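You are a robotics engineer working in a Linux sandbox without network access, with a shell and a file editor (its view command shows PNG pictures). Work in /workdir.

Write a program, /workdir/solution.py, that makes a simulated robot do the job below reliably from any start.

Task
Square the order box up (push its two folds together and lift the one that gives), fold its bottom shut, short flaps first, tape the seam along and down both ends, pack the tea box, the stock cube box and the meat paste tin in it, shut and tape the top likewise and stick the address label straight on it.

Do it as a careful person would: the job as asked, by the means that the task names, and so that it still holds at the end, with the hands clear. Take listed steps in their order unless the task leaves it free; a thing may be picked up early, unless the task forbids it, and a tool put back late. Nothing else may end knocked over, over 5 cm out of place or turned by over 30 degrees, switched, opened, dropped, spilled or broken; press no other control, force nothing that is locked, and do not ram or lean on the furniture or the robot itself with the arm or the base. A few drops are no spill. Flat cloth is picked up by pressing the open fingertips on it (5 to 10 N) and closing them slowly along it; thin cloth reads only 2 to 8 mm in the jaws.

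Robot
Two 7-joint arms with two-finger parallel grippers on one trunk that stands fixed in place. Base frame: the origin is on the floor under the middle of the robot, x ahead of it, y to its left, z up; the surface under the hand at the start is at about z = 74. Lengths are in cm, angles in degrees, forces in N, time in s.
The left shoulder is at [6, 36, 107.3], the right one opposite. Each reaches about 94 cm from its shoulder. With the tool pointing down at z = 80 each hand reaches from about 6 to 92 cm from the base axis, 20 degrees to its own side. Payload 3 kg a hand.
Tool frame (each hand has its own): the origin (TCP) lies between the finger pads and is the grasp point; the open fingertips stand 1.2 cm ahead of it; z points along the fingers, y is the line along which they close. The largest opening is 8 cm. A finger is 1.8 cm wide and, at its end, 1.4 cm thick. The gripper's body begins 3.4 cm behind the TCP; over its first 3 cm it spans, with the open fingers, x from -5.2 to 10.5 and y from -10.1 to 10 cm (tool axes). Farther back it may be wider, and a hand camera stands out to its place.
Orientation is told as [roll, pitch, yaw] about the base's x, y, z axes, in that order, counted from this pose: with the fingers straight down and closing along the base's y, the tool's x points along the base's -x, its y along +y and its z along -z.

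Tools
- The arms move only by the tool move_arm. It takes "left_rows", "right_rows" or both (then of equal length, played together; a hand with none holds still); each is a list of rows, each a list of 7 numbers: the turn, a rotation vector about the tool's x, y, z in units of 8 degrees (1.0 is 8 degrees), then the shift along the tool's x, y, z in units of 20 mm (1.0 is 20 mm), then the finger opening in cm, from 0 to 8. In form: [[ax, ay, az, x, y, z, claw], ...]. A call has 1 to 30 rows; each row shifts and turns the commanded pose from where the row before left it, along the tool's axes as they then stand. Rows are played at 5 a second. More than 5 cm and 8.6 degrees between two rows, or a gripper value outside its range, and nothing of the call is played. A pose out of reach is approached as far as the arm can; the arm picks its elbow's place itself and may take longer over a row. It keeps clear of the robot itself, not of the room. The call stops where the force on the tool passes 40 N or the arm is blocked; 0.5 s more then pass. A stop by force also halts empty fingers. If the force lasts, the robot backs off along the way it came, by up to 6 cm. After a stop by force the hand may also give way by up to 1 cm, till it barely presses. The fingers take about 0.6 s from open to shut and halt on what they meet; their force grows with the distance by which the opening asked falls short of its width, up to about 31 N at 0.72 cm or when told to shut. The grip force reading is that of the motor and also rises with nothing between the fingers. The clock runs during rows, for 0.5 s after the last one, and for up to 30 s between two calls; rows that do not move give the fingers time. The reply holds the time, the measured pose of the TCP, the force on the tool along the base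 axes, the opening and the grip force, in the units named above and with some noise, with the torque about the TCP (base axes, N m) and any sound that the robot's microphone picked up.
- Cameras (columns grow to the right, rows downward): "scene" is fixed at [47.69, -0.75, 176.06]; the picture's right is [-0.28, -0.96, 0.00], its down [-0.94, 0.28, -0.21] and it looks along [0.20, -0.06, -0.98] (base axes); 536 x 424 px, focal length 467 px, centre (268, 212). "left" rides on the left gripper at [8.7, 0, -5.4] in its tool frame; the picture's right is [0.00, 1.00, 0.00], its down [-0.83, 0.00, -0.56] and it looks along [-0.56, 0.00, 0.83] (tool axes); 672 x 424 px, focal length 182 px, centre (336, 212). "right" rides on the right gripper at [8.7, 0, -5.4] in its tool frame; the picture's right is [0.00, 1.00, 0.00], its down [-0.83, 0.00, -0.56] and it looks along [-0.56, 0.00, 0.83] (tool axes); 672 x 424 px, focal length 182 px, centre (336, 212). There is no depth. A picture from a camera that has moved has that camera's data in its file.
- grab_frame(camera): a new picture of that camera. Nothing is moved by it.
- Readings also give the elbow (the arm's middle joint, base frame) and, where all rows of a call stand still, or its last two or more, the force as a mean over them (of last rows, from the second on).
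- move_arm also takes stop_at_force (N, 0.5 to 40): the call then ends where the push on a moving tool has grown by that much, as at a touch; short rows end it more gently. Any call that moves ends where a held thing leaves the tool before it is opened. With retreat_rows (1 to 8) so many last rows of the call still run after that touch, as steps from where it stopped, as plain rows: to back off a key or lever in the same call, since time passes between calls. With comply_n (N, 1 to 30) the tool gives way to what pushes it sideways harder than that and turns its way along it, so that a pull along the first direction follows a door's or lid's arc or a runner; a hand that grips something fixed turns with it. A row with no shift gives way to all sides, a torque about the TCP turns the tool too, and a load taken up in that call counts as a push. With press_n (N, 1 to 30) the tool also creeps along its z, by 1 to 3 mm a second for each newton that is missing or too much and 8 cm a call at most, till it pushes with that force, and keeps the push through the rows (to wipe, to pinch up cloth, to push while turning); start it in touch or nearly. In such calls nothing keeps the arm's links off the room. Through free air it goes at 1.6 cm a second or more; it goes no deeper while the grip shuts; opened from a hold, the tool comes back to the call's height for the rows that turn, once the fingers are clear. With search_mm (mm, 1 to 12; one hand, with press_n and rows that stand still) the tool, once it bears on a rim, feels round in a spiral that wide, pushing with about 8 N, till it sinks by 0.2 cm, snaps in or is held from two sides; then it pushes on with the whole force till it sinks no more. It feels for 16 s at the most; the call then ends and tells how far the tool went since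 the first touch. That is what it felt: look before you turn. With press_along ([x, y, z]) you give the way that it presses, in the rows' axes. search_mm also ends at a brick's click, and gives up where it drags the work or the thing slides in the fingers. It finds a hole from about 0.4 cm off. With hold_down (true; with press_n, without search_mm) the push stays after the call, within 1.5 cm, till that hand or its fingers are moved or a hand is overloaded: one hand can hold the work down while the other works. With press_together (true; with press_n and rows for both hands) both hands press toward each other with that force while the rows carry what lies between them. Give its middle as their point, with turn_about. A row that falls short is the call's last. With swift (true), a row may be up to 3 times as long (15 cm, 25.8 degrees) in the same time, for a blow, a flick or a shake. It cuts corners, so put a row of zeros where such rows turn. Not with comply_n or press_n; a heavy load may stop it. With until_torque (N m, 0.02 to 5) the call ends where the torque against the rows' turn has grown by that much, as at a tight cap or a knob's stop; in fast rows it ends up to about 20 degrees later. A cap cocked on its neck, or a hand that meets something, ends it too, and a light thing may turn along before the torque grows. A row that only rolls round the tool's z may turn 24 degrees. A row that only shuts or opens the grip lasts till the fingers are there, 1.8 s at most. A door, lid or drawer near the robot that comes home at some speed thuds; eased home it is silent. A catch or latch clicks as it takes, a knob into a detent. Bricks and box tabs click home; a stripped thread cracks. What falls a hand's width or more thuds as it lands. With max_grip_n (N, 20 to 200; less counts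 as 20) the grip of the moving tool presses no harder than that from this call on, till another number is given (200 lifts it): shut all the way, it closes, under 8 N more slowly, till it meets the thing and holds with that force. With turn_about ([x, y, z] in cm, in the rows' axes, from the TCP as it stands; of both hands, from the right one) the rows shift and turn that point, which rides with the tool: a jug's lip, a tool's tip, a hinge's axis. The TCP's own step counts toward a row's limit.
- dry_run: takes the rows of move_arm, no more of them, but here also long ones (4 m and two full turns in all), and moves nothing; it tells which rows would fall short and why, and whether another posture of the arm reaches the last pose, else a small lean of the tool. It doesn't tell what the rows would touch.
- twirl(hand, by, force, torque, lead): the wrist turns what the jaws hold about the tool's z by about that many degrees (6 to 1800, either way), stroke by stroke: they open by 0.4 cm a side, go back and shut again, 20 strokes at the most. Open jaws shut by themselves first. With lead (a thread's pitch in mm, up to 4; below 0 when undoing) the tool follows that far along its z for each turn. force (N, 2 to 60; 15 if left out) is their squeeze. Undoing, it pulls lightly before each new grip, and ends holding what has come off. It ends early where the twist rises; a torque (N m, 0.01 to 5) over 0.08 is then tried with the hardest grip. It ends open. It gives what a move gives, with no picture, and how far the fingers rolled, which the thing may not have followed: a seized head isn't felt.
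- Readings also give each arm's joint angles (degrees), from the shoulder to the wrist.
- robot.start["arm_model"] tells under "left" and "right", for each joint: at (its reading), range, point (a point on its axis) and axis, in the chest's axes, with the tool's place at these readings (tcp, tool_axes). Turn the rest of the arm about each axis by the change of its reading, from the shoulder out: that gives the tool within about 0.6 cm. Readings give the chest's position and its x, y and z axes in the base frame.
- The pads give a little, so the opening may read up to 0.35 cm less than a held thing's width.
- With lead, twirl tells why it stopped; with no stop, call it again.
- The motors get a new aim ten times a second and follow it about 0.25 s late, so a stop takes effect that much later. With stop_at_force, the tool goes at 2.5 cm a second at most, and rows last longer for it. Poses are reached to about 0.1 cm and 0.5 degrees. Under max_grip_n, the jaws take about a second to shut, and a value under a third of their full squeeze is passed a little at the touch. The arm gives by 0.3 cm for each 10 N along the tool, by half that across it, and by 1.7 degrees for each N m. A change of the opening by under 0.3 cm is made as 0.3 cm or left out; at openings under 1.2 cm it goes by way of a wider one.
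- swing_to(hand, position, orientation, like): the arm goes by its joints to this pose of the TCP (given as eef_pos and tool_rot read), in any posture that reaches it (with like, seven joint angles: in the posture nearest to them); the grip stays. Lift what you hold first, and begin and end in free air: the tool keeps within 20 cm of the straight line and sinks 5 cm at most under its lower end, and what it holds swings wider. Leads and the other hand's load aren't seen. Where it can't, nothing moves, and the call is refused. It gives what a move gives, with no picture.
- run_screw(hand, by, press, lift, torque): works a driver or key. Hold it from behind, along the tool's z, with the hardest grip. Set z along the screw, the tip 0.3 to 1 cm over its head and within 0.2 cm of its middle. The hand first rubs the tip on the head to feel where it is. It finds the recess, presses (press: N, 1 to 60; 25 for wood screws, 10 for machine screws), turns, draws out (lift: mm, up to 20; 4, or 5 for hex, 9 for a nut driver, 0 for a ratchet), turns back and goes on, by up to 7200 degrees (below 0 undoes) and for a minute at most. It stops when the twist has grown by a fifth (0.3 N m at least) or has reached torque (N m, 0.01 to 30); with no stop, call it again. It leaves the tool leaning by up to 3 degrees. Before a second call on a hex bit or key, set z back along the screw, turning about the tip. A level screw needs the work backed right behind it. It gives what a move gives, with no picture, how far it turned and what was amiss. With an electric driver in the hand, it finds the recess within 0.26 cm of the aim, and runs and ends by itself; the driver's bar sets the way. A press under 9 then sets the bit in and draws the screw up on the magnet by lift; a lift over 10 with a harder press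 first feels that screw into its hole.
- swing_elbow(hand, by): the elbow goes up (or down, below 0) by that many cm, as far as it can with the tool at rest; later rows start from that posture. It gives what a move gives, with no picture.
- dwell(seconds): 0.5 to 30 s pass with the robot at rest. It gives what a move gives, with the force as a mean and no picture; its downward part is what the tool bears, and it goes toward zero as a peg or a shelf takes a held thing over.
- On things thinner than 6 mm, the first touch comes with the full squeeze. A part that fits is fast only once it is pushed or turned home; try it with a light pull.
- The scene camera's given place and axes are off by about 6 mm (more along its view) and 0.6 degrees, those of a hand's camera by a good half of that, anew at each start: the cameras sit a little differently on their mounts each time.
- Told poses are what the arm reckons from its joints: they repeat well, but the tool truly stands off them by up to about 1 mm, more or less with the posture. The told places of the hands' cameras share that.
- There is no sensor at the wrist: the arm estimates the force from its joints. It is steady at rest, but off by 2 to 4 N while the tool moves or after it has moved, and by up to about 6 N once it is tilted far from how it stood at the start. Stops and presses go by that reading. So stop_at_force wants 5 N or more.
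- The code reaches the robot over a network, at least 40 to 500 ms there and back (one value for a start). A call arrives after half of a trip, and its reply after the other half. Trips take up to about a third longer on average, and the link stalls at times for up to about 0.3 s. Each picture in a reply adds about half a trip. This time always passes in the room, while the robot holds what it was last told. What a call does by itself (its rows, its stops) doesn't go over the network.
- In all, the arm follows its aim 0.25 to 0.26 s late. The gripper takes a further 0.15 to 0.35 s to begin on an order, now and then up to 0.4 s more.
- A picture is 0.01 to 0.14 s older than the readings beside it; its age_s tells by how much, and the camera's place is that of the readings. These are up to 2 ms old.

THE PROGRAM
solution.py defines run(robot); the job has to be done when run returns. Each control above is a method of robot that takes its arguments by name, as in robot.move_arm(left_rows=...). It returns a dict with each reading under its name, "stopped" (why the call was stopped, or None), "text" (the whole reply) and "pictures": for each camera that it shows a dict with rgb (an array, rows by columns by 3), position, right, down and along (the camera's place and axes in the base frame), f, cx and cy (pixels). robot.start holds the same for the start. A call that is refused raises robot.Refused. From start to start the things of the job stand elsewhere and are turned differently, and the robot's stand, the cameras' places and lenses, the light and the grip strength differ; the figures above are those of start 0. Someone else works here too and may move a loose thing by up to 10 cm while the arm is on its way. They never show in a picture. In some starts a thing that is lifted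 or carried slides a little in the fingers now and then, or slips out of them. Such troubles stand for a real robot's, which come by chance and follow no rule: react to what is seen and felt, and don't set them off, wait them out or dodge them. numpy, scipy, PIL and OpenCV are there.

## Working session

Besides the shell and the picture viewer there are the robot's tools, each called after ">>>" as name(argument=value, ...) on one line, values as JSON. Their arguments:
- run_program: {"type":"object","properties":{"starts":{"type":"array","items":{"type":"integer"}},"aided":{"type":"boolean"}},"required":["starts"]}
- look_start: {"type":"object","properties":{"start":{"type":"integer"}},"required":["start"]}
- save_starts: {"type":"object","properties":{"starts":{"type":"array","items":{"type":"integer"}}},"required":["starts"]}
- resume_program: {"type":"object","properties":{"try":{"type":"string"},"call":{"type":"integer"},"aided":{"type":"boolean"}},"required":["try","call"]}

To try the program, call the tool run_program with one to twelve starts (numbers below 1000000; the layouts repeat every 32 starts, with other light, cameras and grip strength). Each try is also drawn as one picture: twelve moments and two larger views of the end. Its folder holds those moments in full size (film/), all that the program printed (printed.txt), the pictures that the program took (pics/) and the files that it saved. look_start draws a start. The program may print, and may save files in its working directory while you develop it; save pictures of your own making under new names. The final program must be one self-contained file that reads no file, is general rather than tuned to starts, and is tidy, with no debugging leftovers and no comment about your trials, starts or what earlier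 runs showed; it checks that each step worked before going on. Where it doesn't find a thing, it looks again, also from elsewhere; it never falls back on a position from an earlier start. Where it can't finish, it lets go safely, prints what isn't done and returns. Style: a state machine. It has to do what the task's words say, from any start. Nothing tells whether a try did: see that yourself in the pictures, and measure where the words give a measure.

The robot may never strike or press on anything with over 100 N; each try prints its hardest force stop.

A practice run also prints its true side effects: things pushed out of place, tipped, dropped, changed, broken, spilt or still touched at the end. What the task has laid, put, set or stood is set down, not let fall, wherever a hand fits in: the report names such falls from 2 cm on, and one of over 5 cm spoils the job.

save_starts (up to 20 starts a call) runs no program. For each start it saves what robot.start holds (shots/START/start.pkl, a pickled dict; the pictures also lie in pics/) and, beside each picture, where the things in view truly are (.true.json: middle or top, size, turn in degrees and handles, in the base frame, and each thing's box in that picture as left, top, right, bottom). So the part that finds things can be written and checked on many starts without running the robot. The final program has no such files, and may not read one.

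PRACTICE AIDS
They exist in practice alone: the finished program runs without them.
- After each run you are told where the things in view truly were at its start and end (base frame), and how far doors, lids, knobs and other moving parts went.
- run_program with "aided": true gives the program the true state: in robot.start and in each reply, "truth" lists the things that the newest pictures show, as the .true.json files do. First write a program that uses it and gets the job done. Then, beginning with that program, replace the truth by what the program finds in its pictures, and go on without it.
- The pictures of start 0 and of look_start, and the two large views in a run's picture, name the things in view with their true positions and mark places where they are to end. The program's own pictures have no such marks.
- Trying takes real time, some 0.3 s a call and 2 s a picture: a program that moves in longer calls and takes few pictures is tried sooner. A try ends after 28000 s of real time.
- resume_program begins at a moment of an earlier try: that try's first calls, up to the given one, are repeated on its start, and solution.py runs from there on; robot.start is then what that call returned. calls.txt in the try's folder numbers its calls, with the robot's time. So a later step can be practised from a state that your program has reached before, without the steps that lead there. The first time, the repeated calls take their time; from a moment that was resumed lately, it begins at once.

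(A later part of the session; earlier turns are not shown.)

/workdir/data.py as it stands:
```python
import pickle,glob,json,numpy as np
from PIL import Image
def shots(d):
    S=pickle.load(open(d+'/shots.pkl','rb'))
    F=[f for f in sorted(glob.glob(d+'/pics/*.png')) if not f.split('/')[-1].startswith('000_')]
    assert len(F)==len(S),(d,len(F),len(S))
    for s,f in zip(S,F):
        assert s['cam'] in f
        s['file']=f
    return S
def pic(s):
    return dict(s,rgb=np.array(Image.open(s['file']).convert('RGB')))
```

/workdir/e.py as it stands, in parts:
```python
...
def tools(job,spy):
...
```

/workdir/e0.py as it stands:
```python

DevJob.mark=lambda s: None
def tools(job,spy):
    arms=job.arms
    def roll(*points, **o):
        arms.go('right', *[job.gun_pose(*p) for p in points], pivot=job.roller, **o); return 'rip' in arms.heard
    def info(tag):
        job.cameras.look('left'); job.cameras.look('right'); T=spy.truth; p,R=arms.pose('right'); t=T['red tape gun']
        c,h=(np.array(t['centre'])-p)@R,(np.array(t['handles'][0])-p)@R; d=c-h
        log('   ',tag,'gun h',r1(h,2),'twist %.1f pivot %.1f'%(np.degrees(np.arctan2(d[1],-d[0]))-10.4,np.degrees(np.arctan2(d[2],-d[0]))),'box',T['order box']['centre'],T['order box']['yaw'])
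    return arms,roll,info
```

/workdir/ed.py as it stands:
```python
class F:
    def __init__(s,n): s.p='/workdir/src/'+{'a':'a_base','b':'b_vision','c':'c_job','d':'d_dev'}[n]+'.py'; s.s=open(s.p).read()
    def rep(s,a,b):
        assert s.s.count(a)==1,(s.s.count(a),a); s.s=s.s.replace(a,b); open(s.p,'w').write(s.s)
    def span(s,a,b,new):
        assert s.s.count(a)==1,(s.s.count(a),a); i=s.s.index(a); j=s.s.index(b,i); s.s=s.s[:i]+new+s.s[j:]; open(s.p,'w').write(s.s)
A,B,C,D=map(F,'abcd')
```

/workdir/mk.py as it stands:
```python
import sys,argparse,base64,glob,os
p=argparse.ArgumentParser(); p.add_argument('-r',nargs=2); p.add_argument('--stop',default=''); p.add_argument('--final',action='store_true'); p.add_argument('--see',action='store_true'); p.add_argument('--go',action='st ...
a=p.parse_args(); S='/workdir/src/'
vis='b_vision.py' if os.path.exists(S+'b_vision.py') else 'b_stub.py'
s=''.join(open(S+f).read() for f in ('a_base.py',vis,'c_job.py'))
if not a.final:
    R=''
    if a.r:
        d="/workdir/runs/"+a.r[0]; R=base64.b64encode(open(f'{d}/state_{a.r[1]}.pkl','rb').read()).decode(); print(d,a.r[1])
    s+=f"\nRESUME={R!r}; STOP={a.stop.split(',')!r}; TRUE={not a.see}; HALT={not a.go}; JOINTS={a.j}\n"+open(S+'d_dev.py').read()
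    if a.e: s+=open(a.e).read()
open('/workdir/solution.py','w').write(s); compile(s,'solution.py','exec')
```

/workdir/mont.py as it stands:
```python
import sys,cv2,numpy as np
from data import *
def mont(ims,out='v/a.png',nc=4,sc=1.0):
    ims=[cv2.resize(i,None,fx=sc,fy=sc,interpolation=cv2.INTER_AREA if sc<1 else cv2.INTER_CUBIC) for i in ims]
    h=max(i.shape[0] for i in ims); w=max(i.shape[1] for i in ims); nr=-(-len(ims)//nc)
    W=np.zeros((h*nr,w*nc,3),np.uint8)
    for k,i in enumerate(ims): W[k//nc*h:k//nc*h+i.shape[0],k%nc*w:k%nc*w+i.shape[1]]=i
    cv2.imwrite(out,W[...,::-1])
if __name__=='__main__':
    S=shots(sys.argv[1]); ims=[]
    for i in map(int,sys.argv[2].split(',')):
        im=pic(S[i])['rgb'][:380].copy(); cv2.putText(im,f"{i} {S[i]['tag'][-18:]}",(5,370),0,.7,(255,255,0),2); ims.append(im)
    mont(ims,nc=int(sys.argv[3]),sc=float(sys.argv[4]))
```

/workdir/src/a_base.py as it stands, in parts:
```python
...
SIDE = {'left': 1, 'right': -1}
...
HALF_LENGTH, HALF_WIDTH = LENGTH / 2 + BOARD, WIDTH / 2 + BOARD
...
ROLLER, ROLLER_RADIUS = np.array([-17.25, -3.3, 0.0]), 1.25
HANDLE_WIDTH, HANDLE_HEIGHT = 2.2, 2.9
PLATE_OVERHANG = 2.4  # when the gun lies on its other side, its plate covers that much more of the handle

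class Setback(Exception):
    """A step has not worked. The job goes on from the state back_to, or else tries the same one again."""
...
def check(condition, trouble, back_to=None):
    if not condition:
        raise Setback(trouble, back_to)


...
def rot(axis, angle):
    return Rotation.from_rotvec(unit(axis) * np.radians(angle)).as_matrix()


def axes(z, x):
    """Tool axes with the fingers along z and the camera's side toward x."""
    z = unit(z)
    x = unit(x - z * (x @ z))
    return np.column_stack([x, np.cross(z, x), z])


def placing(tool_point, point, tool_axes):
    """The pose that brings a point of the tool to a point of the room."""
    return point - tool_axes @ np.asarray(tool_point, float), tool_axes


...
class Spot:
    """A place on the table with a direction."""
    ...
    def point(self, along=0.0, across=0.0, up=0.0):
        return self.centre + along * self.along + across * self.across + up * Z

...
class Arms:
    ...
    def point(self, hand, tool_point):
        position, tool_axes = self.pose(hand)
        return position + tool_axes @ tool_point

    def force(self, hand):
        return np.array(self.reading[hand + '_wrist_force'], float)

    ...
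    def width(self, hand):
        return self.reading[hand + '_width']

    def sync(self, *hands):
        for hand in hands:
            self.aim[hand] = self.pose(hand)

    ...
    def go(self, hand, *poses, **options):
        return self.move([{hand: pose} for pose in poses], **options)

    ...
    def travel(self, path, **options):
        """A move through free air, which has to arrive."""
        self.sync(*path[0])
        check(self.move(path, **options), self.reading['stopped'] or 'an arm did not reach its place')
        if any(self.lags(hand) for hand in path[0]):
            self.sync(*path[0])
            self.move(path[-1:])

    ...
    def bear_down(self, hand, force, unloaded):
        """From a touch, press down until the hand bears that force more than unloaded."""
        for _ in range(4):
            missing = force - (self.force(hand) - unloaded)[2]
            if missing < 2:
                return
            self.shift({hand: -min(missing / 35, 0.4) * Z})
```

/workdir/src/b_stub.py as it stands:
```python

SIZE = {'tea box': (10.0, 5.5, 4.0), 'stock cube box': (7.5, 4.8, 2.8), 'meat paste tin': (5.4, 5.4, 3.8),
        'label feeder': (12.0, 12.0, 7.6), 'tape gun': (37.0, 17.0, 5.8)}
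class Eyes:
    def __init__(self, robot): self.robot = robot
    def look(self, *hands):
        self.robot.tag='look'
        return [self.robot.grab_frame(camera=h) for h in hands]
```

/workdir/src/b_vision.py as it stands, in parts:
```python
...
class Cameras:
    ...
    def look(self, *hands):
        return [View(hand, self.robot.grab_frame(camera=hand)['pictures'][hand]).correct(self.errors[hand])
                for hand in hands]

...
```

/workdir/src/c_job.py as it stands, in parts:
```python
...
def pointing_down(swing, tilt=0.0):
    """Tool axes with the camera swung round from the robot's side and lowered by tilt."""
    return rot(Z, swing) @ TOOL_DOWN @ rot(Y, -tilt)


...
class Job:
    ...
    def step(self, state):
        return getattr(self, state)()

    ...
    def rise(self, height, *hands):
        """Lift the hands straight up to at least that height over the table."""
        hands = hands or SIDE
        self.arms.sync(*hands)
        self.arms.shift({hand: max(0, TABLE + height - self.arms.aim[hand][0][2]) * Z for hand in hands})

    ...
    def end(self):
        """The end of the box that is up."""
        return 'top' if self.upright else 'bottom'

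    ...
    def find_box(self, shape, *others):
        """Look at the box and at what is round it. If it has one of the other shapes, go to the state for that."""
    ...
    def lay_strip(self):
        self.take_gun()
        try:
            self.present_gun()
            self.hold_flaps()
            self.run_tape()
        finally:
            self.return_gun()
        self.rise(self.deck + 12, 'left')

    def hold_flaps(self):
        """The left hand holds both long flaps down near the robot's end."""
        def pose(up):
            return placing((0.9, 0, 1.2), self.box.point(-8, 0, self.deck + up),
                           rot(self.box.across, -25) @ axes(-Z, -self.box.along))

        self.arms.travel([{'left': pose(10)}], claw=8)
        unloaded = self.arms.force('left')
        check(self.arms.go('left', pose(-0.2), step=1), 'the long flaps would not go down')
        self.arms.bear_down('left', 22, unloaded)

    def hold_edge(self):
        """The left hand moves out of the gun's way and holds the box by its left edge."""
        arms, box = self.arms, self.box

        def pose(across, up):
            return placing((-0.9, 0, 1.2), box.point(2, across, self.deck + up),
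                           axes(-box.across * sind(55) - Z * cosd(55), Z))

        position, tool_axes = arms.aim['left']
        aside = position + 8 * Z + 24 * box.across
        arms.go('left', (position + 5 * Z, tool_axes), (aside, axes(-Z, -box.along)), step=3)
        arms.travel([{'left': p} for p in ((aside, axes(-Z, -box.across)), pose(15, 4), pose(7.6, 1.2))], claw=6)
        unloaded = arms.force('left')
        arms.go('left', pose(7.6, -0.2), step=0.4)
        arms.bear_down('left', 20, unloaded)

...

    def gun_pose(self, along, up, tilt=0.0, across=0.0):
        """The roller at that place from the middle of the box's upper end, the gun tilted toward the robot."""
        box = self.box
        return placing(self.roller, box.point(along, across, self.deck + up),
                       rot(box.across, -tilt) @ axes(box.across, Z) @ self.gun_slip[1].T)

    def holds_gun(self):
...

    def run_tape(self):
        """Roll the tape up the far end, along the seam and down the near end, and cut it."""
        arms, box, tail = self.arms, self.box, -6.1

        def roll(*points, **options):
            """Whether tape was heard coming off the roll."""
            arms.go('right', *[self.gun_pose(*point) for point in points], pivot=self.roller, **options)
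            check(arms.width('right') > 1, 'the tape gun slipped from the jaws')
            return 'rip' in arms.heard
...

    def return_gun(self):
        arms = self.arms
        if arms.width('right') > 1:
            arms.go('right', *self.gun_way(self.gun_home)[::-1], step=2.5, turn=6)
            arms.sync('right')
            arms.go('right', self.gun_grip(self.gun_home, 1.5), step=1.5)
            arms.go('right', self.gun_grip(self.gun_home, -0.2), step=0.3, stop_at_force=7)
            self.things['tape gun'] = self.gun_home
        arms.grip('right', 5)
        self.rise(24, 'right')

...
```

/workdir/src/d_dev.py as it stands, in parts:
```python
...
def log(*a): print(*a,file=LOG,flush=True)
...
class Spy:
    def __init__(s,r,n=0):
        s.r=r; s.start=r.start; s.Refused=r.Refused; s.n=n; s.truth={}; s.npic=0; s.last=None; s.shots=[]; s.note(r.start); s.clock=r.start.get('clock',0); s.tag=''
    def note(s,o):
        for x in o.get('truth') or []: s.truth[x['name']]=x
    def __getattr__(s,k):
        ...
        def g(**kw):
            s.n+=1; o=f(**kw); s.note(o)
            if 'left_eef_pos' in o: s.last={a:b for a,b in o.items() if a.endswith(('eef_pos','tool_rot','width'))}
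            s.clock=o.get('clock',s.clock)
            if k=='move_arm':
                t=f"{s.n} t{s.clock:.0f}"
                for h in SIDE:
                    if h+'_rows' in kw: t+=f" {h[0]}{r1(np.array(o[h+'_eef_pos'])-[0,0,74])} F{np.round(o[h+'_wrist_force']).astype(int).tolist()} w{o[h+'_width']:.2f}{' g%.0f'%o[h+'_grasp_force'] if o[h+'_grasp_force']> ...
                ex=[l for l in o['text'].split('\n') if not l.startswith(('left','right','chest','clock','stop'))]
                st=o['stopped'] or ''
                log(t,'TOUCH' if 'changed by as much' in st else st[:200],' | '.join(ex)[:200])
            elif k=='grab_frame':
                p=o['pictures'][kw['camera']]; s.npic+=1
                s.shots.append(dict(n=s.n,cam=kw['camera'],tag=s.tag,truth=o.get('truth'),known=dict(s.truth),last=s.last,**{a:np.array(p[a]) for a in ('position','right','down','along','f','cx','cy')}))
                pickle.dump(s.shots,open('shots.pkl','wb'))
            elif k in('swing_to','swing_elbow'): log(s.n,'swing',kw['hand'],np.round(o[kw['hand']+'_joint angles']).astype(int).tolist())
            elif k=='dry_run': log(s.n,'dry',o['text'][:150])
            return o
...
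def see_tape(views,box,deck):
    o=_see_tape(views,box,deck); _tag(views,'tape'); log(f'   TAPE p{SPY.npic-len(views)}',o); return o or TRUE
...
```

```bash
cd /workdir; python - <<'E'
from ed import *
D.rep("""                ex=[l for l in o['text']""","""                if 'left_rows' not in kw and s.held: t+=f" L{np.round(o['left_wrist_force']).astype(int).tolist()}".replace(', ',',')
                if 'left_rows' in kw: s.held=o['left_wrist_force'][2]>10
                ex=[l for l in o['text']""")
D.rep("s.tag=''\n","s.tag=''; s.held=s.start['left_wrist_force'][2]>10\n")
E
cat e0.py > e.py; cat >> e.py <<'E'
def experiment(job,spy):
    arms,roll,info=tools(job,spy); tail=-6.1
    arms.reading=spy.r.start; arms.sync(*SIDE); arms.claw={'left':8,'right':0}; spy.held=True
    job.box=Spot(63.1,-9.6,-12.8); job.gun_slip=np.array([-0.3,0,0.1]),np.eye(3)
    info('187'); log(arms.force('left'),arms.pose('left')[0]); wall=11.9
    roll((wall,tail),step=0.4); info('in')
    roll((wall,-3),step=0.4); info('-3')
    roll((wall,-0.6),step=0.4); info('-0.6')
    roll((wall,0.85),step=0.4); info('.85')
    roll((wall-0.15,1.35),step=0.4); info('1.35')
    roll((12,1.6,10),step=0.4,turn=4); info('1.6')
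    roll((12, 0.3, 10), step=0.1, stop_at_force=6); info('touch'); log(arms.force('left'),arms.pose('left')[0])
E
python mk.py -r 075_start48 149 -e e.py --see
```

```text
/workdir/runs/075_start48 149
```

>>> resume_program(try="075_start48", call=187, aided=true)

```text
start 48: the program ran to its end; ended at 376 s after 23 calls; force stops 0; side effects: order box back bottom is still touched; order box front bottom is still touched; order gun is still touched; picture: runs/080_start48/film.png
truly, at the start (base frame, cm): order box middle [70.5, -13.4, 74.2], turned -75.0 degrees; tea box middle [56.9, 13.1, 76.0], turned 18.0 degrees; order box inside top [66.2, -14.5, 82.8], turned -75.0 degrees; stock cube box middle [50.0, -26.9, 75.4], turned -180.0 degrees; meat paste tin middle [51.2, -36.1, 75.9], turned -24.0 degrees; address label middle [79.9, 16.4, 81.5], turned -90.0 degrees; label feeder middle [82.5, 16.4, 77.7], turned -90.0 degrees; order box left wall middle [69.6, -10.0, 74.9], turned to 2.0 degrees (shut 90.0, open 0.0); order box left bottom flap middle [60.9, -12.3, 74.9], turned to 0.0 degrees (shut 90.0, open 0.0); order box left top flap middle [78.3, -7.7, 74.9], turned to 0.0 degrees (shut 90.0, open 0.0); order box front bottom flap middle [61.5, -15.8, 74.2], turned to 0.0 degrees (shut 90.0, open 0.0); order box front top flap middle [79.6, -11.0, 74.2], turned to 0.0 degrees (shut 90.0, open 0.0); order box back bottom flap middle [65.8, -32.2, 75.2], turned to 0.0 degrees (shut 90.0, open 0.0); order box right bottom flap middle [67.0, -35.5, 74.5], turned to -0.0 degrees (shut 90.0, open 0.0)
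truly, at the end (base frame, cm): order box middle [60.7, -18.1, 87.6], turned -12.0 degrees; tea box middle [56.9, 13.1, 76.0], turned 18.0 degrees; order box inside top [62.5, -9.6, 92.1], turned -12.0 degrees; stock cube box middle [50.0, -26.9, 75.4], turned -180.0 degrees; meat paste tin middle [51.2, -36.1, 75.9], turned -24.0 degrees; address label middle [79.9, 16.4, 81.5], turned -90.0 degrees; order box left bottom flap middle [55.1, -8.2, 92.2], turned to 91.2 degrees (shut 90.0, open 0.0); red tape gun middle [77.7, -12.9, 107.6], turned -16.0 degrees; order box left wall middle [51.0, -7.1, 87.6], turned to 87.7 degrees (shut 90.0, open 0.0); order box front bottom flap middle [61.6, -13.9, 92.7], turned to 90.3 degrees (shut 90.0, open 0.0); order box back bottom flap middle [64.1, -5.5, 92.7], turned to 90.4 degrees (shut 90.0, open 0.0); order box back wall middle [65.0, -1.3, 87.6], turned to 92.3 degrees (shut 90.0, open 0.0); order box right bottom flap middle [70.6, -11.2, 91.9], turned to 95.1 degrees (shut 90.0, open 0.0); order box left top flap middle [51.0, -7.1, 78.7], turned to 0.0 degrees (shut 90.0, open 0.0); order box front top flap middle [60.7, -18.0, 78.3], turned to 1.5 degrees (shut 90.0, open 0.0); order box right wall middle [74.8, -12.3, 87.6], turned to 87.7 degrees (shut 90.0, open 0.0)
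truly, parts that move: order box left wall turns from 90 (shut) to 0 (open) degrees: 2 at the start, 2 to 87.8 on the way, 87.7 at the end; order box left bottom flap turns from 90 (shut) to 0 (open) degrees: 0 at the start, 0 to 91.2 on the way, 91.2 at the end; order box left top flap turns from 90 (shut) to 0 (open) degrees: 0 at the start, 0 to 0 on the way, 0 at the end; order box front bottom flap turns from 90 (shut) to 0 (open) degrees: 0 at the start, 0 to 90.3 on the way, 90.3 at the end; order box front top flap turns from 90 (shut) to 0 (open) degrees: 0 at the start, 0 to 1.6 on the way, 1.5 at the end; order box back bottom flap turns from 90 (shut) to 0 (open) degrees: 0 at the start, 0 to 90.4 on the way, 90.4 at the end; order box right bottom flap turns from 90 (shut) to 0 (open) degrees: -0 at the start, -0 to 95.1 on the way, 95.1 at the end; order box back wall turns from 90 (shut) to 0 (open) degrees: 92.2 at the start, 92.2 to 92.3 on the way, 92.3 at the end
```

```bash
cd /workdir; cut -c1-160 runs/080_start48/log.txt | grep -v " l\["; cat runs/080_start48/printed.txt
```

```text
    187 gun h [5.66,0.02,0.21] twist -0.3 pivot -0.7 box [60.7, -18.1, 87.6] -12.0
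[-5.5  0.2 20.6] [55.63 -7.99 94.3 ]
152 t362 r[78.1,-13.1,30.4] F[1,-3,-4] w2.28 g21 L[-5,0,21]  
    in gun h [5.5,-0.32,0.22] twist 3.1 pivot -0.8 box [60.7, -18.1, 87.6] -12.0
155 t365 r[78.0,-13.1,33.5] F[2,-1,-6] w2.30 g21 L[-6,0,21]  
    -3 gun h [5.57,-0.32,0.21] twist 3.2 pivot -0.7 box [60.7, -18.1, 87.6] -12.0
158 t367 r[78.0,-13.1,35.9] F[0,-3,-4] w2.30 g21 L[-5,1,21]  
    -0.6 gun h [5.52,-0.29,0.25] twist 3.4 pivot -1.3 box [60.7, -18.1, 87.6] -12.0
161 t369 r[78.0,-13.0,37.4] F[1,-3,-6] w2.28 g21 L[-5,0,20]  
    .85 gun h [5.48,-0.24,0.28] twist 2.7 pivot -1.1 box [60.7, -18.1, 87.6] -12.0
164 t370 r[77.8,-13.0,38.0] F[0,-1,0] w2.23 g20 L[-5,0,20]  heard: rip
    1.35 gun h [5.45,-0.17,0.2] twist 2.1 pivot -0.7 box [60.7, -18.1, 87.6] -12.0
167 t372 r[75.0,-12.3,38.4] F[-1,-1,-3] w2.21 g21 L[-5,0,20]  
    1.6 gun h [5.44,-0.09,0.18] twist 0.8 pivot -0.7 box [60.7, -18.1, 87.6] -12.0
170 t376 r[75.2,-12.4,37.0] F[2,-4,-3] w2.25 g20 L[-6,0,20]  heard: rip
    touch gun h [5.45,-0.2,0.21] twist 2.4 pivot -0.7 box [60.7, -18.1, 87.6] -12.0
[-5.5  0.3 20.5] [55.63 -7.99 94.3 ]
END bbf90 fbf90 lbf91 lw88 rbf95 ([60.7, -18.1, 87.6], -12.0, 90)
```

```bash
cd /workdir; cat wall.py; for s in 44 47 46 40 42 63 61; do echo -n "$s: "; sed -n '/^== pack/,$p' runs/075_start$s/log.txt | grep -m1 BOX | cut -c1-60; done
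```

```text
# wall.py dir:idx[:n|f|t] ... : rectified near wall / far wall / top
import sys,cv2,pickle,numpy as np
from data import *
from mont import mont
for f in ('a_base','b_vision'): exec(open(f'src/{f}.py').read())
_d=open('src/d_dev.py').read(); exec(_d[_d.index('def true_box'):_d.index('# truth checks')])
ims=[]
for a in sys.argv[1:]:
    d,i,*w=a.split(':'); w=w[0] if w else 'n'; d='runs/'+d; S=shots(d); s=S[int(i)]; p=pic(s); v=View(s['cam'],p).correct(pickle.load(open(d+'/errors.pkl','rb'))[s['cam']])
    b=true_box(s['known'],'open',Spot(0,0,0)); deck=10.64 if s['known']['order box']['centre'][2]<82 else 18.87
    A,H=np.meshgrid(np.arange(10,-10,-.06),np.arange(deck+2,deck-12,-.06))
    if w=='t':
        A,H=np.meshgrid(np.arange(10,-10,-.08),np.arange(13,-13,-.08)); P=b.point(0,0,deck)+H[...,None]*b.along+A[...,None]*b.across
    else: P=b.point(HALF_LENGTH*(1 if w=='f' else -1))+A[...,None]*b.across+H[...,None]*Z
    px=v.project(P).astype(np.float32); im=cv2.remap(p['rgb'],px[...,0],px[...,1],cv2.INTER_CUBIC); im=np.clip(im*(130/np.median(im[...,0])),0,255).astype(np.uint8)
    if w!='t':
        for k in range(0,11): cv2.line(im,(0,int((2+k)/.06)),(14 if k%5==0 else 7,int((2+k)/.06)),(0,255,255),1)
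    cv2.putText(im,a[4:],(20,15),0,.5,(255,255,0),1); ims.append(im)
mont(ims,nc=min(4,len(ims)))
44:    BOX p49 open -> open[63.2,-12.4,9.9] [0.92,0.92] err[0.3,
47:    BOX p50 open -> open[62.6,-8.0,15.2] [0.91,0.92] err[0.1,
46:    BOX p49 open -> open[62.1,0.9,22.1] [0.95,0.9] err[0.0,-0
40:    BOX p49 open -> open[64.2,-14.8,8.4] [0.93,0.94] err[0.2,
42:    BOX p49 open -> open[62.1,-7.5,15.6] [0.67,0.89] err[0.1,
63:    BOX p49 open -> open[62.1,-7.3,15.3] [0.62,0.95] err[0.2,
61:    BOX p49 open -> open[62.0,-8.5,15.3] [0.72,0.89] err[0.1,
```

```bash
cd /workdir; python wall.py 075_start44:50:n 075_start47:51:n 075_start46:50:n 075_start40:50:n 075_start42:50:n 075_start63:50:n 075_start61:50:n
```

```text
(no output)
```

View /workdir/v/a.png

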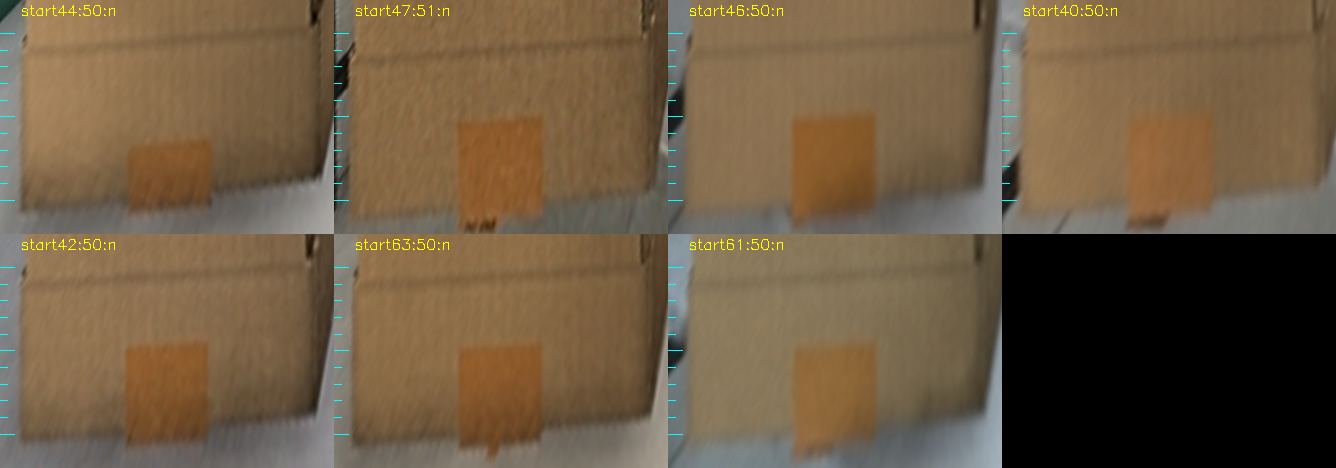

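```bash
cd /workdir; cat e0.py > e.py; cat >> e.py <<'E'
def experiment(job,spy):
    arms,roll,info=tools(job,spy); tail=-6.1
    for t,wall in ((30,12.5),(22,12.5),(15,12.5),(10,12.5)):
        log('try',t,wall)
        roll((15,-1,t),(15,tail,t),step=1.5,turn=4)
        roll((wall,tail,t),step=0.4); info('in')
        if roll((wall,tail+2,t),step=0.4): break
    info('wall')
    roll((wall,-0.6,t),step=0.4)
    roll((wall, 0.85,t), (wall - 0.15, 1.3,t), (11.5, 1.3, 15), step=0.4, turn=4); info('corner')
    job.step('mark')
    roll((10, 1.1, 15),(8,1.0,15), step=0.4); info('top')
    arms.reading=spy.dwell(seconds=1); log(arms.force('right'))
    for a in (7,6,5,4):
        roll((a,1.0-(8-a)*0.08,15), step=0.4); info('top')
E
python mk.py -r 077_start48 133 -e e.py --see
```

```text
/workdir/runs/077_start48 133
```

>>> resume_program(try="077_start48", call=133, aided=true)

```text
start 48: the program ran to its end; ended at 277 s after 42 calls; force stops 0; side effects: order box back bottom is still touched; order box front bottom is still touched; order gun is still touched; picture: runs/081_start48/film.png
truly, at the start (base frame, cm): order box middle [70.5, -13.4, 74.2], turned -75.0 degrees; tea box middle [56.9, 13.1, 76.0], turned 18.0 degrees; order box inside top [66.2, -14.5, 82.8], turned -75.0 degrees; stock cube box middle [50.0, -26.9, 75.4], turned -180.0 degrees; meat paste tin middle [51.2, -36.1, 75.9], turned -24.0 degrees; address label middle [79.9, 16.4, 81.5], turned -90.0 degrees; label feeder middle [82.5, 16.4, 77.7], turned -90.0 degrees; order box left wall middle [69.6, -10.0, 74.9], turned to 2.0 degrees (shut 90.0, open 0.0); order box left bottom flap middle [60.9, -12.3, 74.9], turned to 0.0 degrees (shut 90.0,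 open 0.0); order box left top flap middle [78.3, -7.7, 74.9], turned to 0.0 degrees (shut 90.0, open 0.0); order box front bottom flap middle [61.5, -15.8, 74.2], turned to 0.0 degrees (shut 90.0, open 0.0); order box front top flap middle [79.6, -11.0, 74.2], turned to 0.0 degrees (shut 90.0, open 0.0); order box back bottom flap middle [65.8, -32.2, 75.2], turned to 0.0 degrees (shut 90.0, open 0.0); order box right bottom flap middle [67.0, -35.5, 74.5], turned to -0.0 degrees (shut 90.0, open 0.0)
truly, at the end (base frame, cm): order box middle [60.7, -18.2, 87.6], turned -12.0 degrees; tea box middle [56.9, 13.1, 76.0], turned 18.0 degrees; order box inside top [62.5, -9.7, 92.1], turned -12.0 degrees; stock cube box middle [50.0, -26.9, 75.4], turned -180.0 degrees; meat paste tin middle [51.2, -36.1, 75.9], turned -24.0 degrees; order box left bottom flap middle [55.1, -8.2, 92.2], turned to 91.2 degrees (shut 90.0, open 0.0); red tape gun middle [69.4, -11.2, 108.6], turned -16.0 degrees; order box left wall middle [50.9, -7.1, 87.6], turned to 87.7 degrees (shut 90.0, open 0.0); order box front bottom flap middle [61.6, -14.0, 92.7], turned to 90.3 degrees (shut 90.0, open 0.0); order box back bottom flap middle [64.1, -5.6, 92.7], turned to 90.4 degrees (shut 90.0, open 0.0); order box back wall middle [65.0, -1.4, 87.6], turned to 92.3 degrees (shut 90.0, open 0.0); order box right bottom flap middle [70.6, -11.3, 91.9], turned to 95.1 degrees (shut 90.0, open 0.0); order box left top flap middle [50.9, -7.1, 78.7], turned to 0.0 degrees (shut 90.0, open 0.0); order box front top flap middle [60.7, -18.0, 78.3], turned to 1.8 degrees (shut 90.0, open 0.0); order box right wall middle [74.7, -12.4, 87.6], turned to 87.7 degrees (shut 90.0, open 0.0); order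 box right top flap middle [74.7, -12.4, 78.7], turned to -0.0 degrees (shut 90.0, open 0.0)
truly, parts that move: order box left wall turns from 90 (shut) to 0 (open) degrees: 2 at the start, 2 to 87.7 on the way, 87.7 at the end; order box left bottom flap turns from 90 (shut) to 0 (open) degrees: 0 at the start, 0 to 91.2 on the way, 91.2 at the end; order box left top flap turns from 90 (shut) to 0 (open) degrees: 0 at the start, 0 to 0 on the way, 0 at the end; order box front bottom flap turns from 90 (shut) to 0 (open) degrees: 0 at the start, 0 to 90.3 on the way, 90.3 at the end; order box front top flap turns from 90 (shut) to 0 (open) degrees: 0 at the start, 0 to 2 on the way, 1.8 at the end; order box back bottom flap turns from 90 (shut) to 0 (open) degrees: 0 at the start, 0 to 90.4 on the way, 90.4 at the end; order box right bottom flap turns from 90 (shut) to 0 (open) degrees: -0 at the start, -0 to 95.1 on the way, 95.1 at the end; order box back wall turns from 90 (shut) to 0 (open) degrees: 92.3 at the start, 92.3 to 92.3 on the way, 92.3 at the end
```

```bash
cd /workdir; cut -c1-160 runs/081_start48/log.txt | grep -v " l\["; cat runs/081_start48/printed.txt
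```

```text
try 30 12.5
134 t238 r[72.1,-11.8,29.3] F[1,-2,-4] w2.21 g20 L[-5,2,20]  
135 t240 r[69.8,-11.4,29.4] F[5,-2,-2] w2.48 g20 L[-5,1,20]  
    in gun h [5.72,-0.88,0.37] twist 8.7 pivot -2.2 box [60.6, -18.2, 87.6] -12.0
138 t242 r[69.7,-11.4,31.3] F[1,-2,-6] w2.37 g21 L[-5,2,20]  
try 22 12.5
139 t244 r[74.3,-12.3,30.0] F[-1,-1,-5] w2.21 g21 L[-5,1,20]  
140 t246 r[72.1,-11.9,30.0] F[4,-2,-5] w2.35 g21 L[-5,2,20]  
    in gun h [5.41,-0.47,0.4] twist 5.3 pivot -2.7 box [60.6, -18.2, 87.6] -12.0
143 t248 r[72.0,-11.9,32.0] F[0,-2,-5] w2.30 g21 L[-5,2,20]  
try 15 12.5
144 t250 r[76.4,-12.8,30.2] F[-3,-2,-5] w2.21 g21 L[-5,1,20]  
145 t252 r[74.2,-12.4,30.3] F[4,-3,-3] w2.25 g21 L[-5,1,20]  
    in gun h [5.37,-0.16,0.41] twist 1.6 pivot -2.4 box [60.7, -18.2, 87.6] -12.0
148 t254 r[74.1,-12.4,32.2] F[1,-2,-6] w2.23 g22 L[-5,2,20]  
try 10 12.5
149 t256 r[77.9,-13.2,30.2] F[-3,-1,-3] w2.21 g21 L[-5,2,20]  
150 t258 r[75.6,-12.7,30.2] F[2,-2,-4] w2.21 g21 L[-5,2,20]  
    in gun h [5.25,-0.02,0.41] twist 0.4 pivot -2.4 box [60.7, -18.2, 87.6] -12.0
153 t260 r[75.6,-12.7,32.2] F[0,-3,-4] w2.23 g21 L[-5,2,20]  
    wall gun h [5.33,-0.07,0.45] twist 0.8 pivot -2.9 box [60.7, -18.2, 87.6] -12.0
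156 t263 r[75.5,-12.8,35.7] F[2,-3,-5] w2.23 g20 L[-5,1,20]  
157 t266 r[73.0,-12.2,37.7] F[0,-3,-2] w2.25 g21 L[-5,2,20]  heard: rip
    corner gun h [5.2,-0.22,0.45] twist 2.4 pivot -2.7 box [60.7, -18.2, 87.6] -12.0
== mark call 159 t266
160 t269 r[69.7,-11.5,37.4] F[1,-2,0] w2.60 g21 L[-5,2,20]  
    top gun h [4.86,-0.98,0.45] twist 11.8 pivot -2.8 box [60.7, -18.2, 87.6] -12.0
[ 1.3 -1.7 -0.3]
164 t272 r[68.7,-11.3,37.4] F[2,-4,1] w2.71 g22 L[-4,1,20]  
    top gun h [4.75,-1.18,0.49] twist 14.3 pivot -2.9 box [60.7, -18.2, 87.6] -12.0
167 t274 r[67.7,-11.0,37.4] F[2,-3,4] w2.78 g21 L[-4,1,19]  
    top gun h [4.66,-1.37,0.48] twist 16.3 pivot -3.2 box [60.7, -18.2, 87.6] -12.0
170 t275 r[66.6,-10.6,37.4] F[0,0,5] w2.81 g21 L[-4,1,19]  
    top gun h [4.67,-1.38,0.5] twist 16.3 pivot -3.4 box [60.7, -18.2, 87.6] -12.0
173 t277 r[65.6,-10.4,37.4] F[-1,-1,8] w2.81 g21 L[-4,1,20]  
    top gun h [4.69,-1.37,0.43] twist 16.1 pivot -2.8 box [60.7, -18.2, 87.6] -12.0
END bbf90 fbf90 ftf2 lbf91 lw88 rbf95 ([60.7, -18.2, 87.6], -12.0, 90)
```

```bash
cd /workdir
cat e0.py > e.py; cat >> e.py <<'E'
def experiment(job,spy):
    arms,roll,info=tools(job,spy); tail=-6.1
    for t,wall in ((-20,12.6),(-32,12.6),(-32,12.2)):
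        log('try',t,wall)
        roll((14.3,-1,t),(14.3,tail,t),step=1.5,turn=4)
        roll((wall,tail,t),step=0.4); info('in')
        if roll((wall,tail+2.2,t),step=0.4): break
    info('wall')
    roll((wall,-0.6,t),step=0.4); info('up')
    roll((wall, 0.85,t), (wall - 0.15, 1.5,t), (11.5, 1.7, 10), step=0.4, turn=4); info('corner')
    job.step('mark')
E
python mk.py -r 077_start48 133 -e e.py --see
```

```text
/workdir/runs/077_start48 133
```

>>> resume_program(try="077_start48", call=133, aided=true)

```text
start 48: the program ran to its end; ended at 261 s after 23 calls; force stops 0; side effects: order box back bottom is still touched; order box front bottom is still touched; order gun is still touched; picture: runs/082_start48/film.png
truly, at the start (base frame, cm): order box middle [70.5, -13.4, 74.2], turned -75.0 degrees; tea box middle [56.9, 13.1, 76.0], turned 18.0 degrees; order box inside top [66.2, -14.5, 82.8], turned -75.0 degrees; stock cube box middle [50.0, -26.9, 75.4], turned -180.0 degrees; meat paste tin middle [51.2, -36.1, 75.9], turned -24.0 degrees; address label middle [79.9, 16.4, 81.5], turned -90.0 degrees; label feeder middle [82.5, 16.4, 77.7], turned -90.0 degrees; order box left wall middle [69.6, -10.0, 74.9], turned to 2.0 degrees (shut 90.0, open 0.0); order box left bottom flap middle [60.9, -12.3, 74.9], turned to 0.0 degrees (shut 90.0, open 0.0); order box left top flap middle [78.3, -7.7, 74.9], turned to 0.0 degrees (shut 90.0, open 0.0); order box front bottom flap middle [61.5, -15.8, 74.2], turned to 0.0 degrees (shut 90.0, open 0.0); order box front top flap middle [79.6, -11.0, 74.2], turned to 0.0 degrees (shut 90.0, open 0.0); order box back bottom flap middle [65.8, -32.2, 75.2], turned to 0.0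 degrees (shut 90.0, open 0.0); order box right bottom flap middle [67.0, -35.5, 74.5], turned to -0.0 degrees (shut 90.0, open 0.0)
truly, at the end (base frame, cm): order box middle [60.7, -18.2, 87.6], turned -12.0 degrees; tea box middle [56.9, 13.1, 76.0], turned 18.0 degrees; order box inside top [62.5, -9.7, 92.1], turned -12.0 degrees; stock cube box middle [50.0, -26.9, 75.4], turned -180.0 degrees; meat paste tin middle [51.2, -36.1, 75.9], turned -24.0 degrees; address label middle [79.9, 16.4, 81.5], turned -90.0 degrees; order box left bottom flap middle [55.1, -8.2, 92.2], turned to 91.1 degrees (shut 90.0, open 0.0); red tape gun middle [77.1, -13.0, 108.7], turned -20.0 degrees; order box left wall middle [50.9, -7.1, 87.6], turned to 87.7 degrees (shut 90.0, open 0.0); order box front bottom flap middle [61.6, -13.9, 92.7], turned to 90.3 degrees (shut 90.0, open 0.0); order box back bottom flap middle [64.1, -5.6, 92.7], turned to 90.4 degrees (shut 90.0, open 0.0); order box back wall middle [65.0, -1.4, 87.6], turned to 92.3 degrees (shut 90.0, open 0.0); order box left top flap middle [50.9, -7.1, 78.7], turned to 0.0 degrees (shut 90.0, open 0.0); order box front top flap middle [60.7, -18.0, 78.3], turned to 1.8 degrees (shut 90.0, open 0.0); order box right wall middle [74.7, -12.4, 87.6], turned to 87.7 degrees (shut 90.0, open 0.0); order box right top flap middle [74.7, -12.4, 78.7], turned to -0.0 degrees (shut 90.0, open 0.0)
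truly, parts that move: order box left wall turns from 90 (shut) to 0 (open) degrees: 2 at the start, 2 to 87.7 on the way, 87.7 at the end; order box left bottom flap turns from 90 (shut) to 0 (open) degrees: 0 at the start, 0 to 91.1 on the way, 91.1 at the end; order box left top flap turns from 90 (shut) to 0 (open) degrees: 0 at the start, 0 to 0 on the way, 0 at the end; order box front bottom flap turns from 90 (shut) to 0 (open) degrees: 0 at the start, 0 to 90.3 on the way, 90.3 at the end; order box front top flap turns from 90 (shut) to 0 (open) degrees: 0 at the start, 0 to 1.9 on the way, 1.8 at the end; order box back bottom flap turns from 90 (shut) to 0 (open) degrees: 0 at the start, 0 to 90.4 on the way, 90.4 at the end; order box right bottom flap turns from 90 (shut) to 0 (open) degrees: -0 at the start, -0 to 95.1 on the way, 95.1 at the end; order box back wall turns from 90 (shut) to 0 (open) degrees: 92.3 at the start, 92.3 to 92.3 on the way, 92.3 at the end
```

```bash
cd /workdir; cut -c1-160 runs/082_start48/log.txt | grep -v " l\["; cat runs/082_start48/printed.txt
```

```text
try -20 12.6
134 t238 r[85.7,-14.9,27.8] F[-2,-2,-3] w2.21 g20 L[-4,2,20]  
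135 t240 r[84.2,-14.6,27.8] F[3,-3,-3] w2.25 g20 L[-4,2,19]  
    in gun h [5.94,-0.27,0.4] twist 2.1 pivot -2.3 box [60.7, -18.2, 87.6] -12.0
138 t242 r[84.1,-14.6,30.0] F[1,-2,-5] w2.25 g21 L[-4,2,20]  
try -32 12.6
139 t244 r[88.6,-15.6,25.6] F[0,-2,-4] w2.21 g21 L[-4,1,20]  
140 t246 r[87.0,-15.3,25.6] F[2,-3,-5] w2.30 g21 L[-4,1,19]  
    in gun h [5.77,-0.34,0.36] twist 3.4 pivot -2.0 box [60.7, -18.2, 87.6] -12.0
143 t248 r[87.0,-15.3,27.7] F[0,-3,-4] w2.30 g21 L[-4,1,19]  
try -32 12.2
144 t250 r[88.6,-15.6,25.5] F[-3,-2,-5] w2.21 g20 L[-5,2,21]  
145 t252 r[86.7,-15.2,25.6] F[2,-4,-4] w2.35 g21 L[-4,2,20]  
    in gun h [5.6,-0.43,0.37] twist 4.5 pivot -2.3 box [60.7, -18.2, 87.6] -12.0
148 t254 r[86.6,-15.2,27.7] F[1,-2,-5] w2.35 g21 L[-4,2,20]  
    wall gun h [5.58,-0.45,0.32] twist 4.7 pivot -2.2 box [60.7, -18.2, 87.6] -12.0
151 t257 r[86.6,-15.2,31.0] F[1,-2,-4] w2.37 g21 L[-5,2,20]  
    up gun h [5.6,-0.48,0.33] twist 4.8 pivot -2.3 box [60.7, -18.2, 87.6] -12.0
154 t261 r[74.6,-12.5,38.1] F[1,-2,-1] w2.25 g21 L[-4,2,20]  heard: rip
    corner gun h [5.47,-0.25,0.26] twist 2.4 pivot -1.5 box [60.7, -18.2, 87.6] -12.0
== mark call 156 t261
END bbf90 fbf90 ftf2 lbf91 lw88 rbf95 ([60.7, -18.2, 87.6], -12.0, 90)
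```

```bash
cd /workdir
python - <<'E'
from ed import *
A.rep("""    def sync(self, *hands):""","""    def grip_force(self, hand):
        return self.reading[hand + '_grasp_force']

    def sync(self, *hands):""")
A.rep("""        for _ in range(4):
            missing = force - (self.force(hand) - unloaded)[2]
            if missing < 2:
                return
            self.shift({hand: -min(missing / 35, 0.4) * Z})""","""        for _ in range(6):
            missing = force - (self.force(hand) - unloaded)[2]
            if missing < 2:
                return True
            self.shift({hand: -min(missing / 40, 0.3) * Z})
        return False""")
A.rep('''"""From a touch, press down until the hand bears that force more than unloaded."""''','''"""From a touch, press down until the hand bears that force more than unloaded. False if it never does."""''')
C.span("    def hold_flaps(self):","    def hold_edge(self):",'''    def on_flaps(self, box, up):
        return placing((0.9, 0, 1.2), box.point(-9, 0, self.deck + up), rot(box.across, -12) @ axes(-Z, -box.along))

    def hold_flaps(self):
        """The left hand holds both long flaps down near the robot's end."""
        self.arms.travel([{'left': self.on_flaps(self.box, 10)}], claw=8)
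        unloaded = self.arms.force('left')
        check(self.arms.go('left', self.on_flaps(self.box, -0.2), step=1) and self.arms.bear_down('left', 22, unloaded),
              'the long flaps could not be held down')

''')
C.rep('''    def gun_pose(self, along, up, tilt=0.0, across=0.0):
        """The roller at that place from the middle of the box's upper end, the gun tilted toward the robot."""
        box = self.box
        return placing(self.roller, box.point(along, across, self.deck + up),
                       rot(box.across, -tilt) @ axes(box.across, Z) @ self.gun_slip[1].T)
''','''    def gun_pose(self, along, up, tilt=0.0, across=0.0, twist=0.0):
        """The roller at that place from the middle of the box's upper end, the gun tilted toward the robot.

        With twist, the hand rolls on against the handle and so urges the roller toward the robot.
        """
        box = self.box
        position, tool_axes = placing(self.roller, box.point(along, across, self.deck + up),
                                      rot(box.across, -tilt) @ axes(box.across, Z) @ self.gun_slip[1].T)
        return position, rot(box.across, twist) @ tool_axes

    def allow_for_creep(self, length):
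        """The gun has slid that far out of the jaws."""
        shift, turn = self.gun_slip
        self.gun_slip = shift - length * turn @ X, turn
''')
C.span("    def run_tape(self):","    def return_gun(self):",'''    def roll(self, *points, **options):
        """Take the roller through points as gun_pose has them. Returns whether tape was heard coming off the roll."""
        self.arms.go('right', *[self.gun_pose(*point) for point in points], pivot=self.roller, **options)
        check(self.arms.width('right') > 1, 'the tape gun slipped from the jaws')
        return 'rip' in self.arms.heard

    def start_tape(self):
        """Press the tape onto the far end and roll it up to the edge.

        The gun pries a weak grip open, but the grip stiffens the farther the handle twists in it.
        """
        wall, tilt = HALF_LENGTH + ROLLER_RADIUS - 1.1, 7
        for twist in np.interp(self.arms.grip_force('right'), (20, 28), (13, 0)) + np.array([0, 5, 10]):
            self.roll((15, -1, tilt), (15, -TAIL, tilt), step=1.5, turn=4)
            taken = self.roll((wall, -TAIL, tilt), (wall, -TAIL, tilt, 0, twist), (wall, 2.4 - TAIL, tilt, 0, twist),
                              step=0.4, turn=3)
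            self.allow_for_creep(0.04 * twist)
            if taken:
                self.roll((wall, -0.4, tilt, 0, twist), (wall, -0.4, tilt), step=0.4, turn=3)
                self.roll((wall, 1.0, tilt), (wall, 1.6, tilt), (11.3, 1.9, 10), step=0.3)
                return
            self.roll((wall, 2.4 - TAIL, tilt), (15, 2.4 - TAIL, tilt), step=0.5, turn=3)
        self.roll((15.5, 0), (15.5, 0, 0, -15), step=2)
        raise Setback('the tape did not take on the far end')

    def run_tape(self):
        """Roll the tape along the seam and down the near end, and cut it."""
        arms, box, roll = self.arms, self.box, self.roll

        def roller_at():
            position, tool_axes = arms.aim['right']
            offset = position + tool_axes @ self.roller - box.point(up=self.deck)
            return offset @ box.along, offset[2]

        level, unloaded = ROLLER_RADIUS - 0.2, arms.force('right')
        roll((11.3, 0.6, 10), step=0.1, stop_at_force=6)
        arms.bear_down('right', 9, unloaded)
        self.allow_for_creep(roller_at()[1] - level)
        roll((7.5, level, 16), step=0.5)
        self.hold_edge()
        roll((-10, level, 18), step=0.7)
        roll((-11, level, 40), (-11.5, level - 0.25, 60), (-12.2, level - 0.35, 78), step=0.4, turn=5)
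        roll((-13.5, 0.5, 78), (-14, -0.3, 78), (-14, -0.9, 78), step=0.3)
        roll(*[(-14, -0.9, 78)] * 5, press_n=6, press_along=(self.gun_pose(0, 0, 78)[1].T @ box.along).tolist())
        arms.sync('right')
        wall = min(roller_at()[0] + 0.45, -11)
        roll((wall, -TAIL, 78), step=0.5)
        for tilt in (46, 41, 37, 33):
            roll((wall, -TAIL, tilt), step=0.5, turn=3)
            if 'snap' in arms.heard:
                break
        roll((wall - 5, -TAIL, tilt), step=1)
        roll((wall - 5, 0, tilt), (wall - 5, 0, 10, -24), step=2.5, turn=6)

''')
C.rep("""            self.hold_flaps()
            self.run_tape()""","""            self.hold_flaps()
            self.start_tape()
            self.run_tape()""")
A.rep("PLATE_OVERHANG = 2.4","TAIL = 6.1  # how far down each end of the box the roller goes\nPLATE_OVERHANG = 2.4")
E
cat ed.py; cat e0.py > e.py; cat >> e.py <<'E'
def experiment(job,spy):
    arms,roll,info=tools(job,spy)
    job.rise(job.deck+8,'left'); job.hold_flaps(); info('held')
    job.start_tape(); info('started'); log(job.gun_slip[0])
    job.run_tape(); info('done'); log(job.gun_slip[0])
    job.return_gun(); job.rise(job.deck + 12, 'left')
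    job.step('mark')
    box=job.find_box('shut'); see_tape(job.cameras.look(*SIDE), box, job.deck)
    arms.travel([{'left':(box.point(12,22,job.deck+14),pointing_down(-60,10))},{'left':(box.point(20,14,job.deck+6),pointing_down(-100,10))}]); job.cameras.look('left')
E
python mk.py -r 077_start48 133 -e e.py --see
```

```text
class F:
    def __init__(s,n): s.p='/workdir/src/'+{'a':'a_base','b':'b_vision','c':'c_job','d':'d_dev'}[n]+'.py'; s.s=open(s.p).read()
    def rep(s,a,b):
        assert s.s.count(a)==1,(s.s.count(a),a); s.s=s.s.replace(a,b); open(s.p,'w').write(s.s)
    def span(s,a,b,new):
        assert s.s.count(a)==1,(s.s.count(a),a); i=s.s.index(a); j=s.s.index(b,i); s.s=s.s[:i]+new+s.s[j:]; open(s.p,'w').write(s.s)
A,B,C,D=map(F,'abcd')
/workdir/runs/077_start48 133
```

>>> resume_program(try="077_start48", call=133, aided=true)

```text
start 48: the program ran to its end; ended at 332 s after 51 calls; force stops 0; side effects: none; picture: runs/083_start48/film.png
truly, at the start (base frame, cm): order box middle [70.5, -13.4, 74.2], turned -75.0 degrees; tea box middle [56.9, 13.1, 76.0], turned 18.0 degrees; order box inside top [66.2, -14.5, 82.8], turned -75.0 degrees; stock cube box middle [50.0, -26.9, 75.4], turned -180.0 degrees; meat paste tin middle [51.2, -36.1, 75.9], turned -24.0 degrees; address label middle [79.9, 16.4, 81.5], turned -90.0 degrees; label feeder middle [82.5, 16.4, 77.7], turned -90.0 degrees; order box left wall middle [69.6, -10.0, 74.9], turned to 2.0 degrees (shut 90.0, open 0.0); order box left bottom flap middle [60.9, -12.3, 74.9], turned to 0.0 degrees (shut 90.0, open 0.0); order box left top flap middle [78.3, -7.7, 74.9], turned to 0.0 degrees (shut 90.0, open 0.0); order box front bottom flap middle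 [61.5, -15.8, 74.2], turned to 0.0 degrees (shut 90.0, open 0.0); order box front top flap middle [79.6, -11.0, 74.2], turned to 0.0 degrees (shut 90.0, open 0.0); order box back bottom flap middle [65.8, -32.2, 75.2], turned to 0.0 degrees (shut 90.0, open 0.0); order box right bottom flap middle [67.0, -35.5, 74.5], turned to -0.0 degrees (shut 90.0, open 0.0)
truly, at the end (base frame, cm): order box middle [60.7, -18.0, 87.6], turned -12.0 degrees; tea box middle [56.9, 13.1, 76.0], turned 18.0 degrees; order box inside top [62.5, -9.6, 92.1], turned -12.0 degrees; stock cube box middle [50.0, -26.9, 75.4], turned -180.0 degrees; meat paste tin middle [51.2, -36.1, 75.9], turned -24.0 degrees; address label middle [79.9, 16.4, 81.5], turned -90.0 degrees; order box back bottom flap middle [64.1, -5.4, 92.7], turned to 90.4 degrees (shut 90.0, open 0.0); order box right bottom flap middle [70.6, -11.2, 91.9], turned to 95.1 degrees (shut 90.0, open 0.0); order box back wall middle [65.0, -1.2, 87.6], turned to 92.3 degrees (shut 90.0, open 0.0); order box right wall middle [74.8, -12.2, 87.6], turned to 87.7 degrees (shut 90.0, open 0.0); label feeder middle [82.5, 16.4, 77.7], turned -90.0 degrees; order box front bottom flap middle [61.6, -13.8, 92.7], turned to 90.2 degrees (shut 90.0, open 0.0); order box back top flap middle [65.0, -1.3, 78.3], turned to 0.5 degrees (shut 90.0, open 0.0); order box left bottom flap middle [55.1, -8.1, 92.2], turned to 91.1 degrees (shut 90.0, open 0.0); order box right top flap middle [74.7, -12.3, 78.7], turned to -0.0 degrees (shut 90.0, open 0.0); order box left wall middle [51.0, -7.0, 87.6], turned to 87.7 degrees (shut 90.0, open 0.0)
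truly, parts that move: order box left wall turns from 90 (shut) to 0 (open) degrees: 2 at the start, 2 to 87.7 on the way, 87.7 at the end; order box left bottom flap turns from 90 (shut) to 0 (open) degrees: 0 at the start, 0 to 91.1 on the way, 91.1 at the end; order box left top flap turns from 90 (shut) to 0 (open) degrees: 0 at the start, 0 to 0 on the way, 0 at the end; order box front bottom flap turns from 90 (shut) to 0 (open) degrees: 0 at the start, 0 to 90.3 on the way, 90.2 at the end; order box front top flap turns from 90 (shut) to 0 (open) degrees: 0 at the start, 0 to 1.7 on the way, 1.1 at the end; order box back bottom flap turns from 90 (shut) to 0 (open) degrees: 0 at the start, 0 to 90.4 on the way, 90.4 at the end; order box right bottom flap turns from 90 (shut) to 0 (open) degrees: -0 at the start, -0 to 95.1 on the way, 95.1 at the end; order box back wall turns from 90 (shut) to 0 (open) degrees: 92.3 at the start, 92.3 to 92.3 on the way, 92.3 at the end
 (most recent call last):
  File "solution.py", line 1713, in run
    if 'experiment' in globals(): experiment(job,spy)
                                  ~~~~~~~~~~^^^^^^^^^
  File "solution.py", line 1737, in experiment
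    arms.travel([{'left':(box.point(12,22,job.deck+14),pointing_down(-60,10))},{'left':(box.point(20,14,job.deck+6),pointing_down(-100,10))}]); job.cameras.look('left')
    ~~~~~~~~~~~^^^^^^^^^^^^^^^^^^^^^^^^^^^^^^^^^^^^^^^^^^^^^^^^^^^^^^^^^^^^^^^^^^^^^^^^^^^^^^^^^^^^^^^^^^^^^^^^^^^^^^^^^^^^^^^^^^^^^^^^^^^^^^^
  File "solution.py", line 226, in travel
    check(self.move(path, **options), self.reading['stopped'] or 'an arm did not reach its place')
    ~~~~~^^^^^^^^^^^^^^^^^^^^^^^^^^^^^^^^^^^^^^^^^^^^^^^^^^^^^^^^^^^^^^^^^^^^^^^^^^^^^^^^^^^^^^^^^
  File "solution.py", line 50, in check
    raise Setback(trouble, back_to)
<run_path>.Setback: an arm did not reach its place
```

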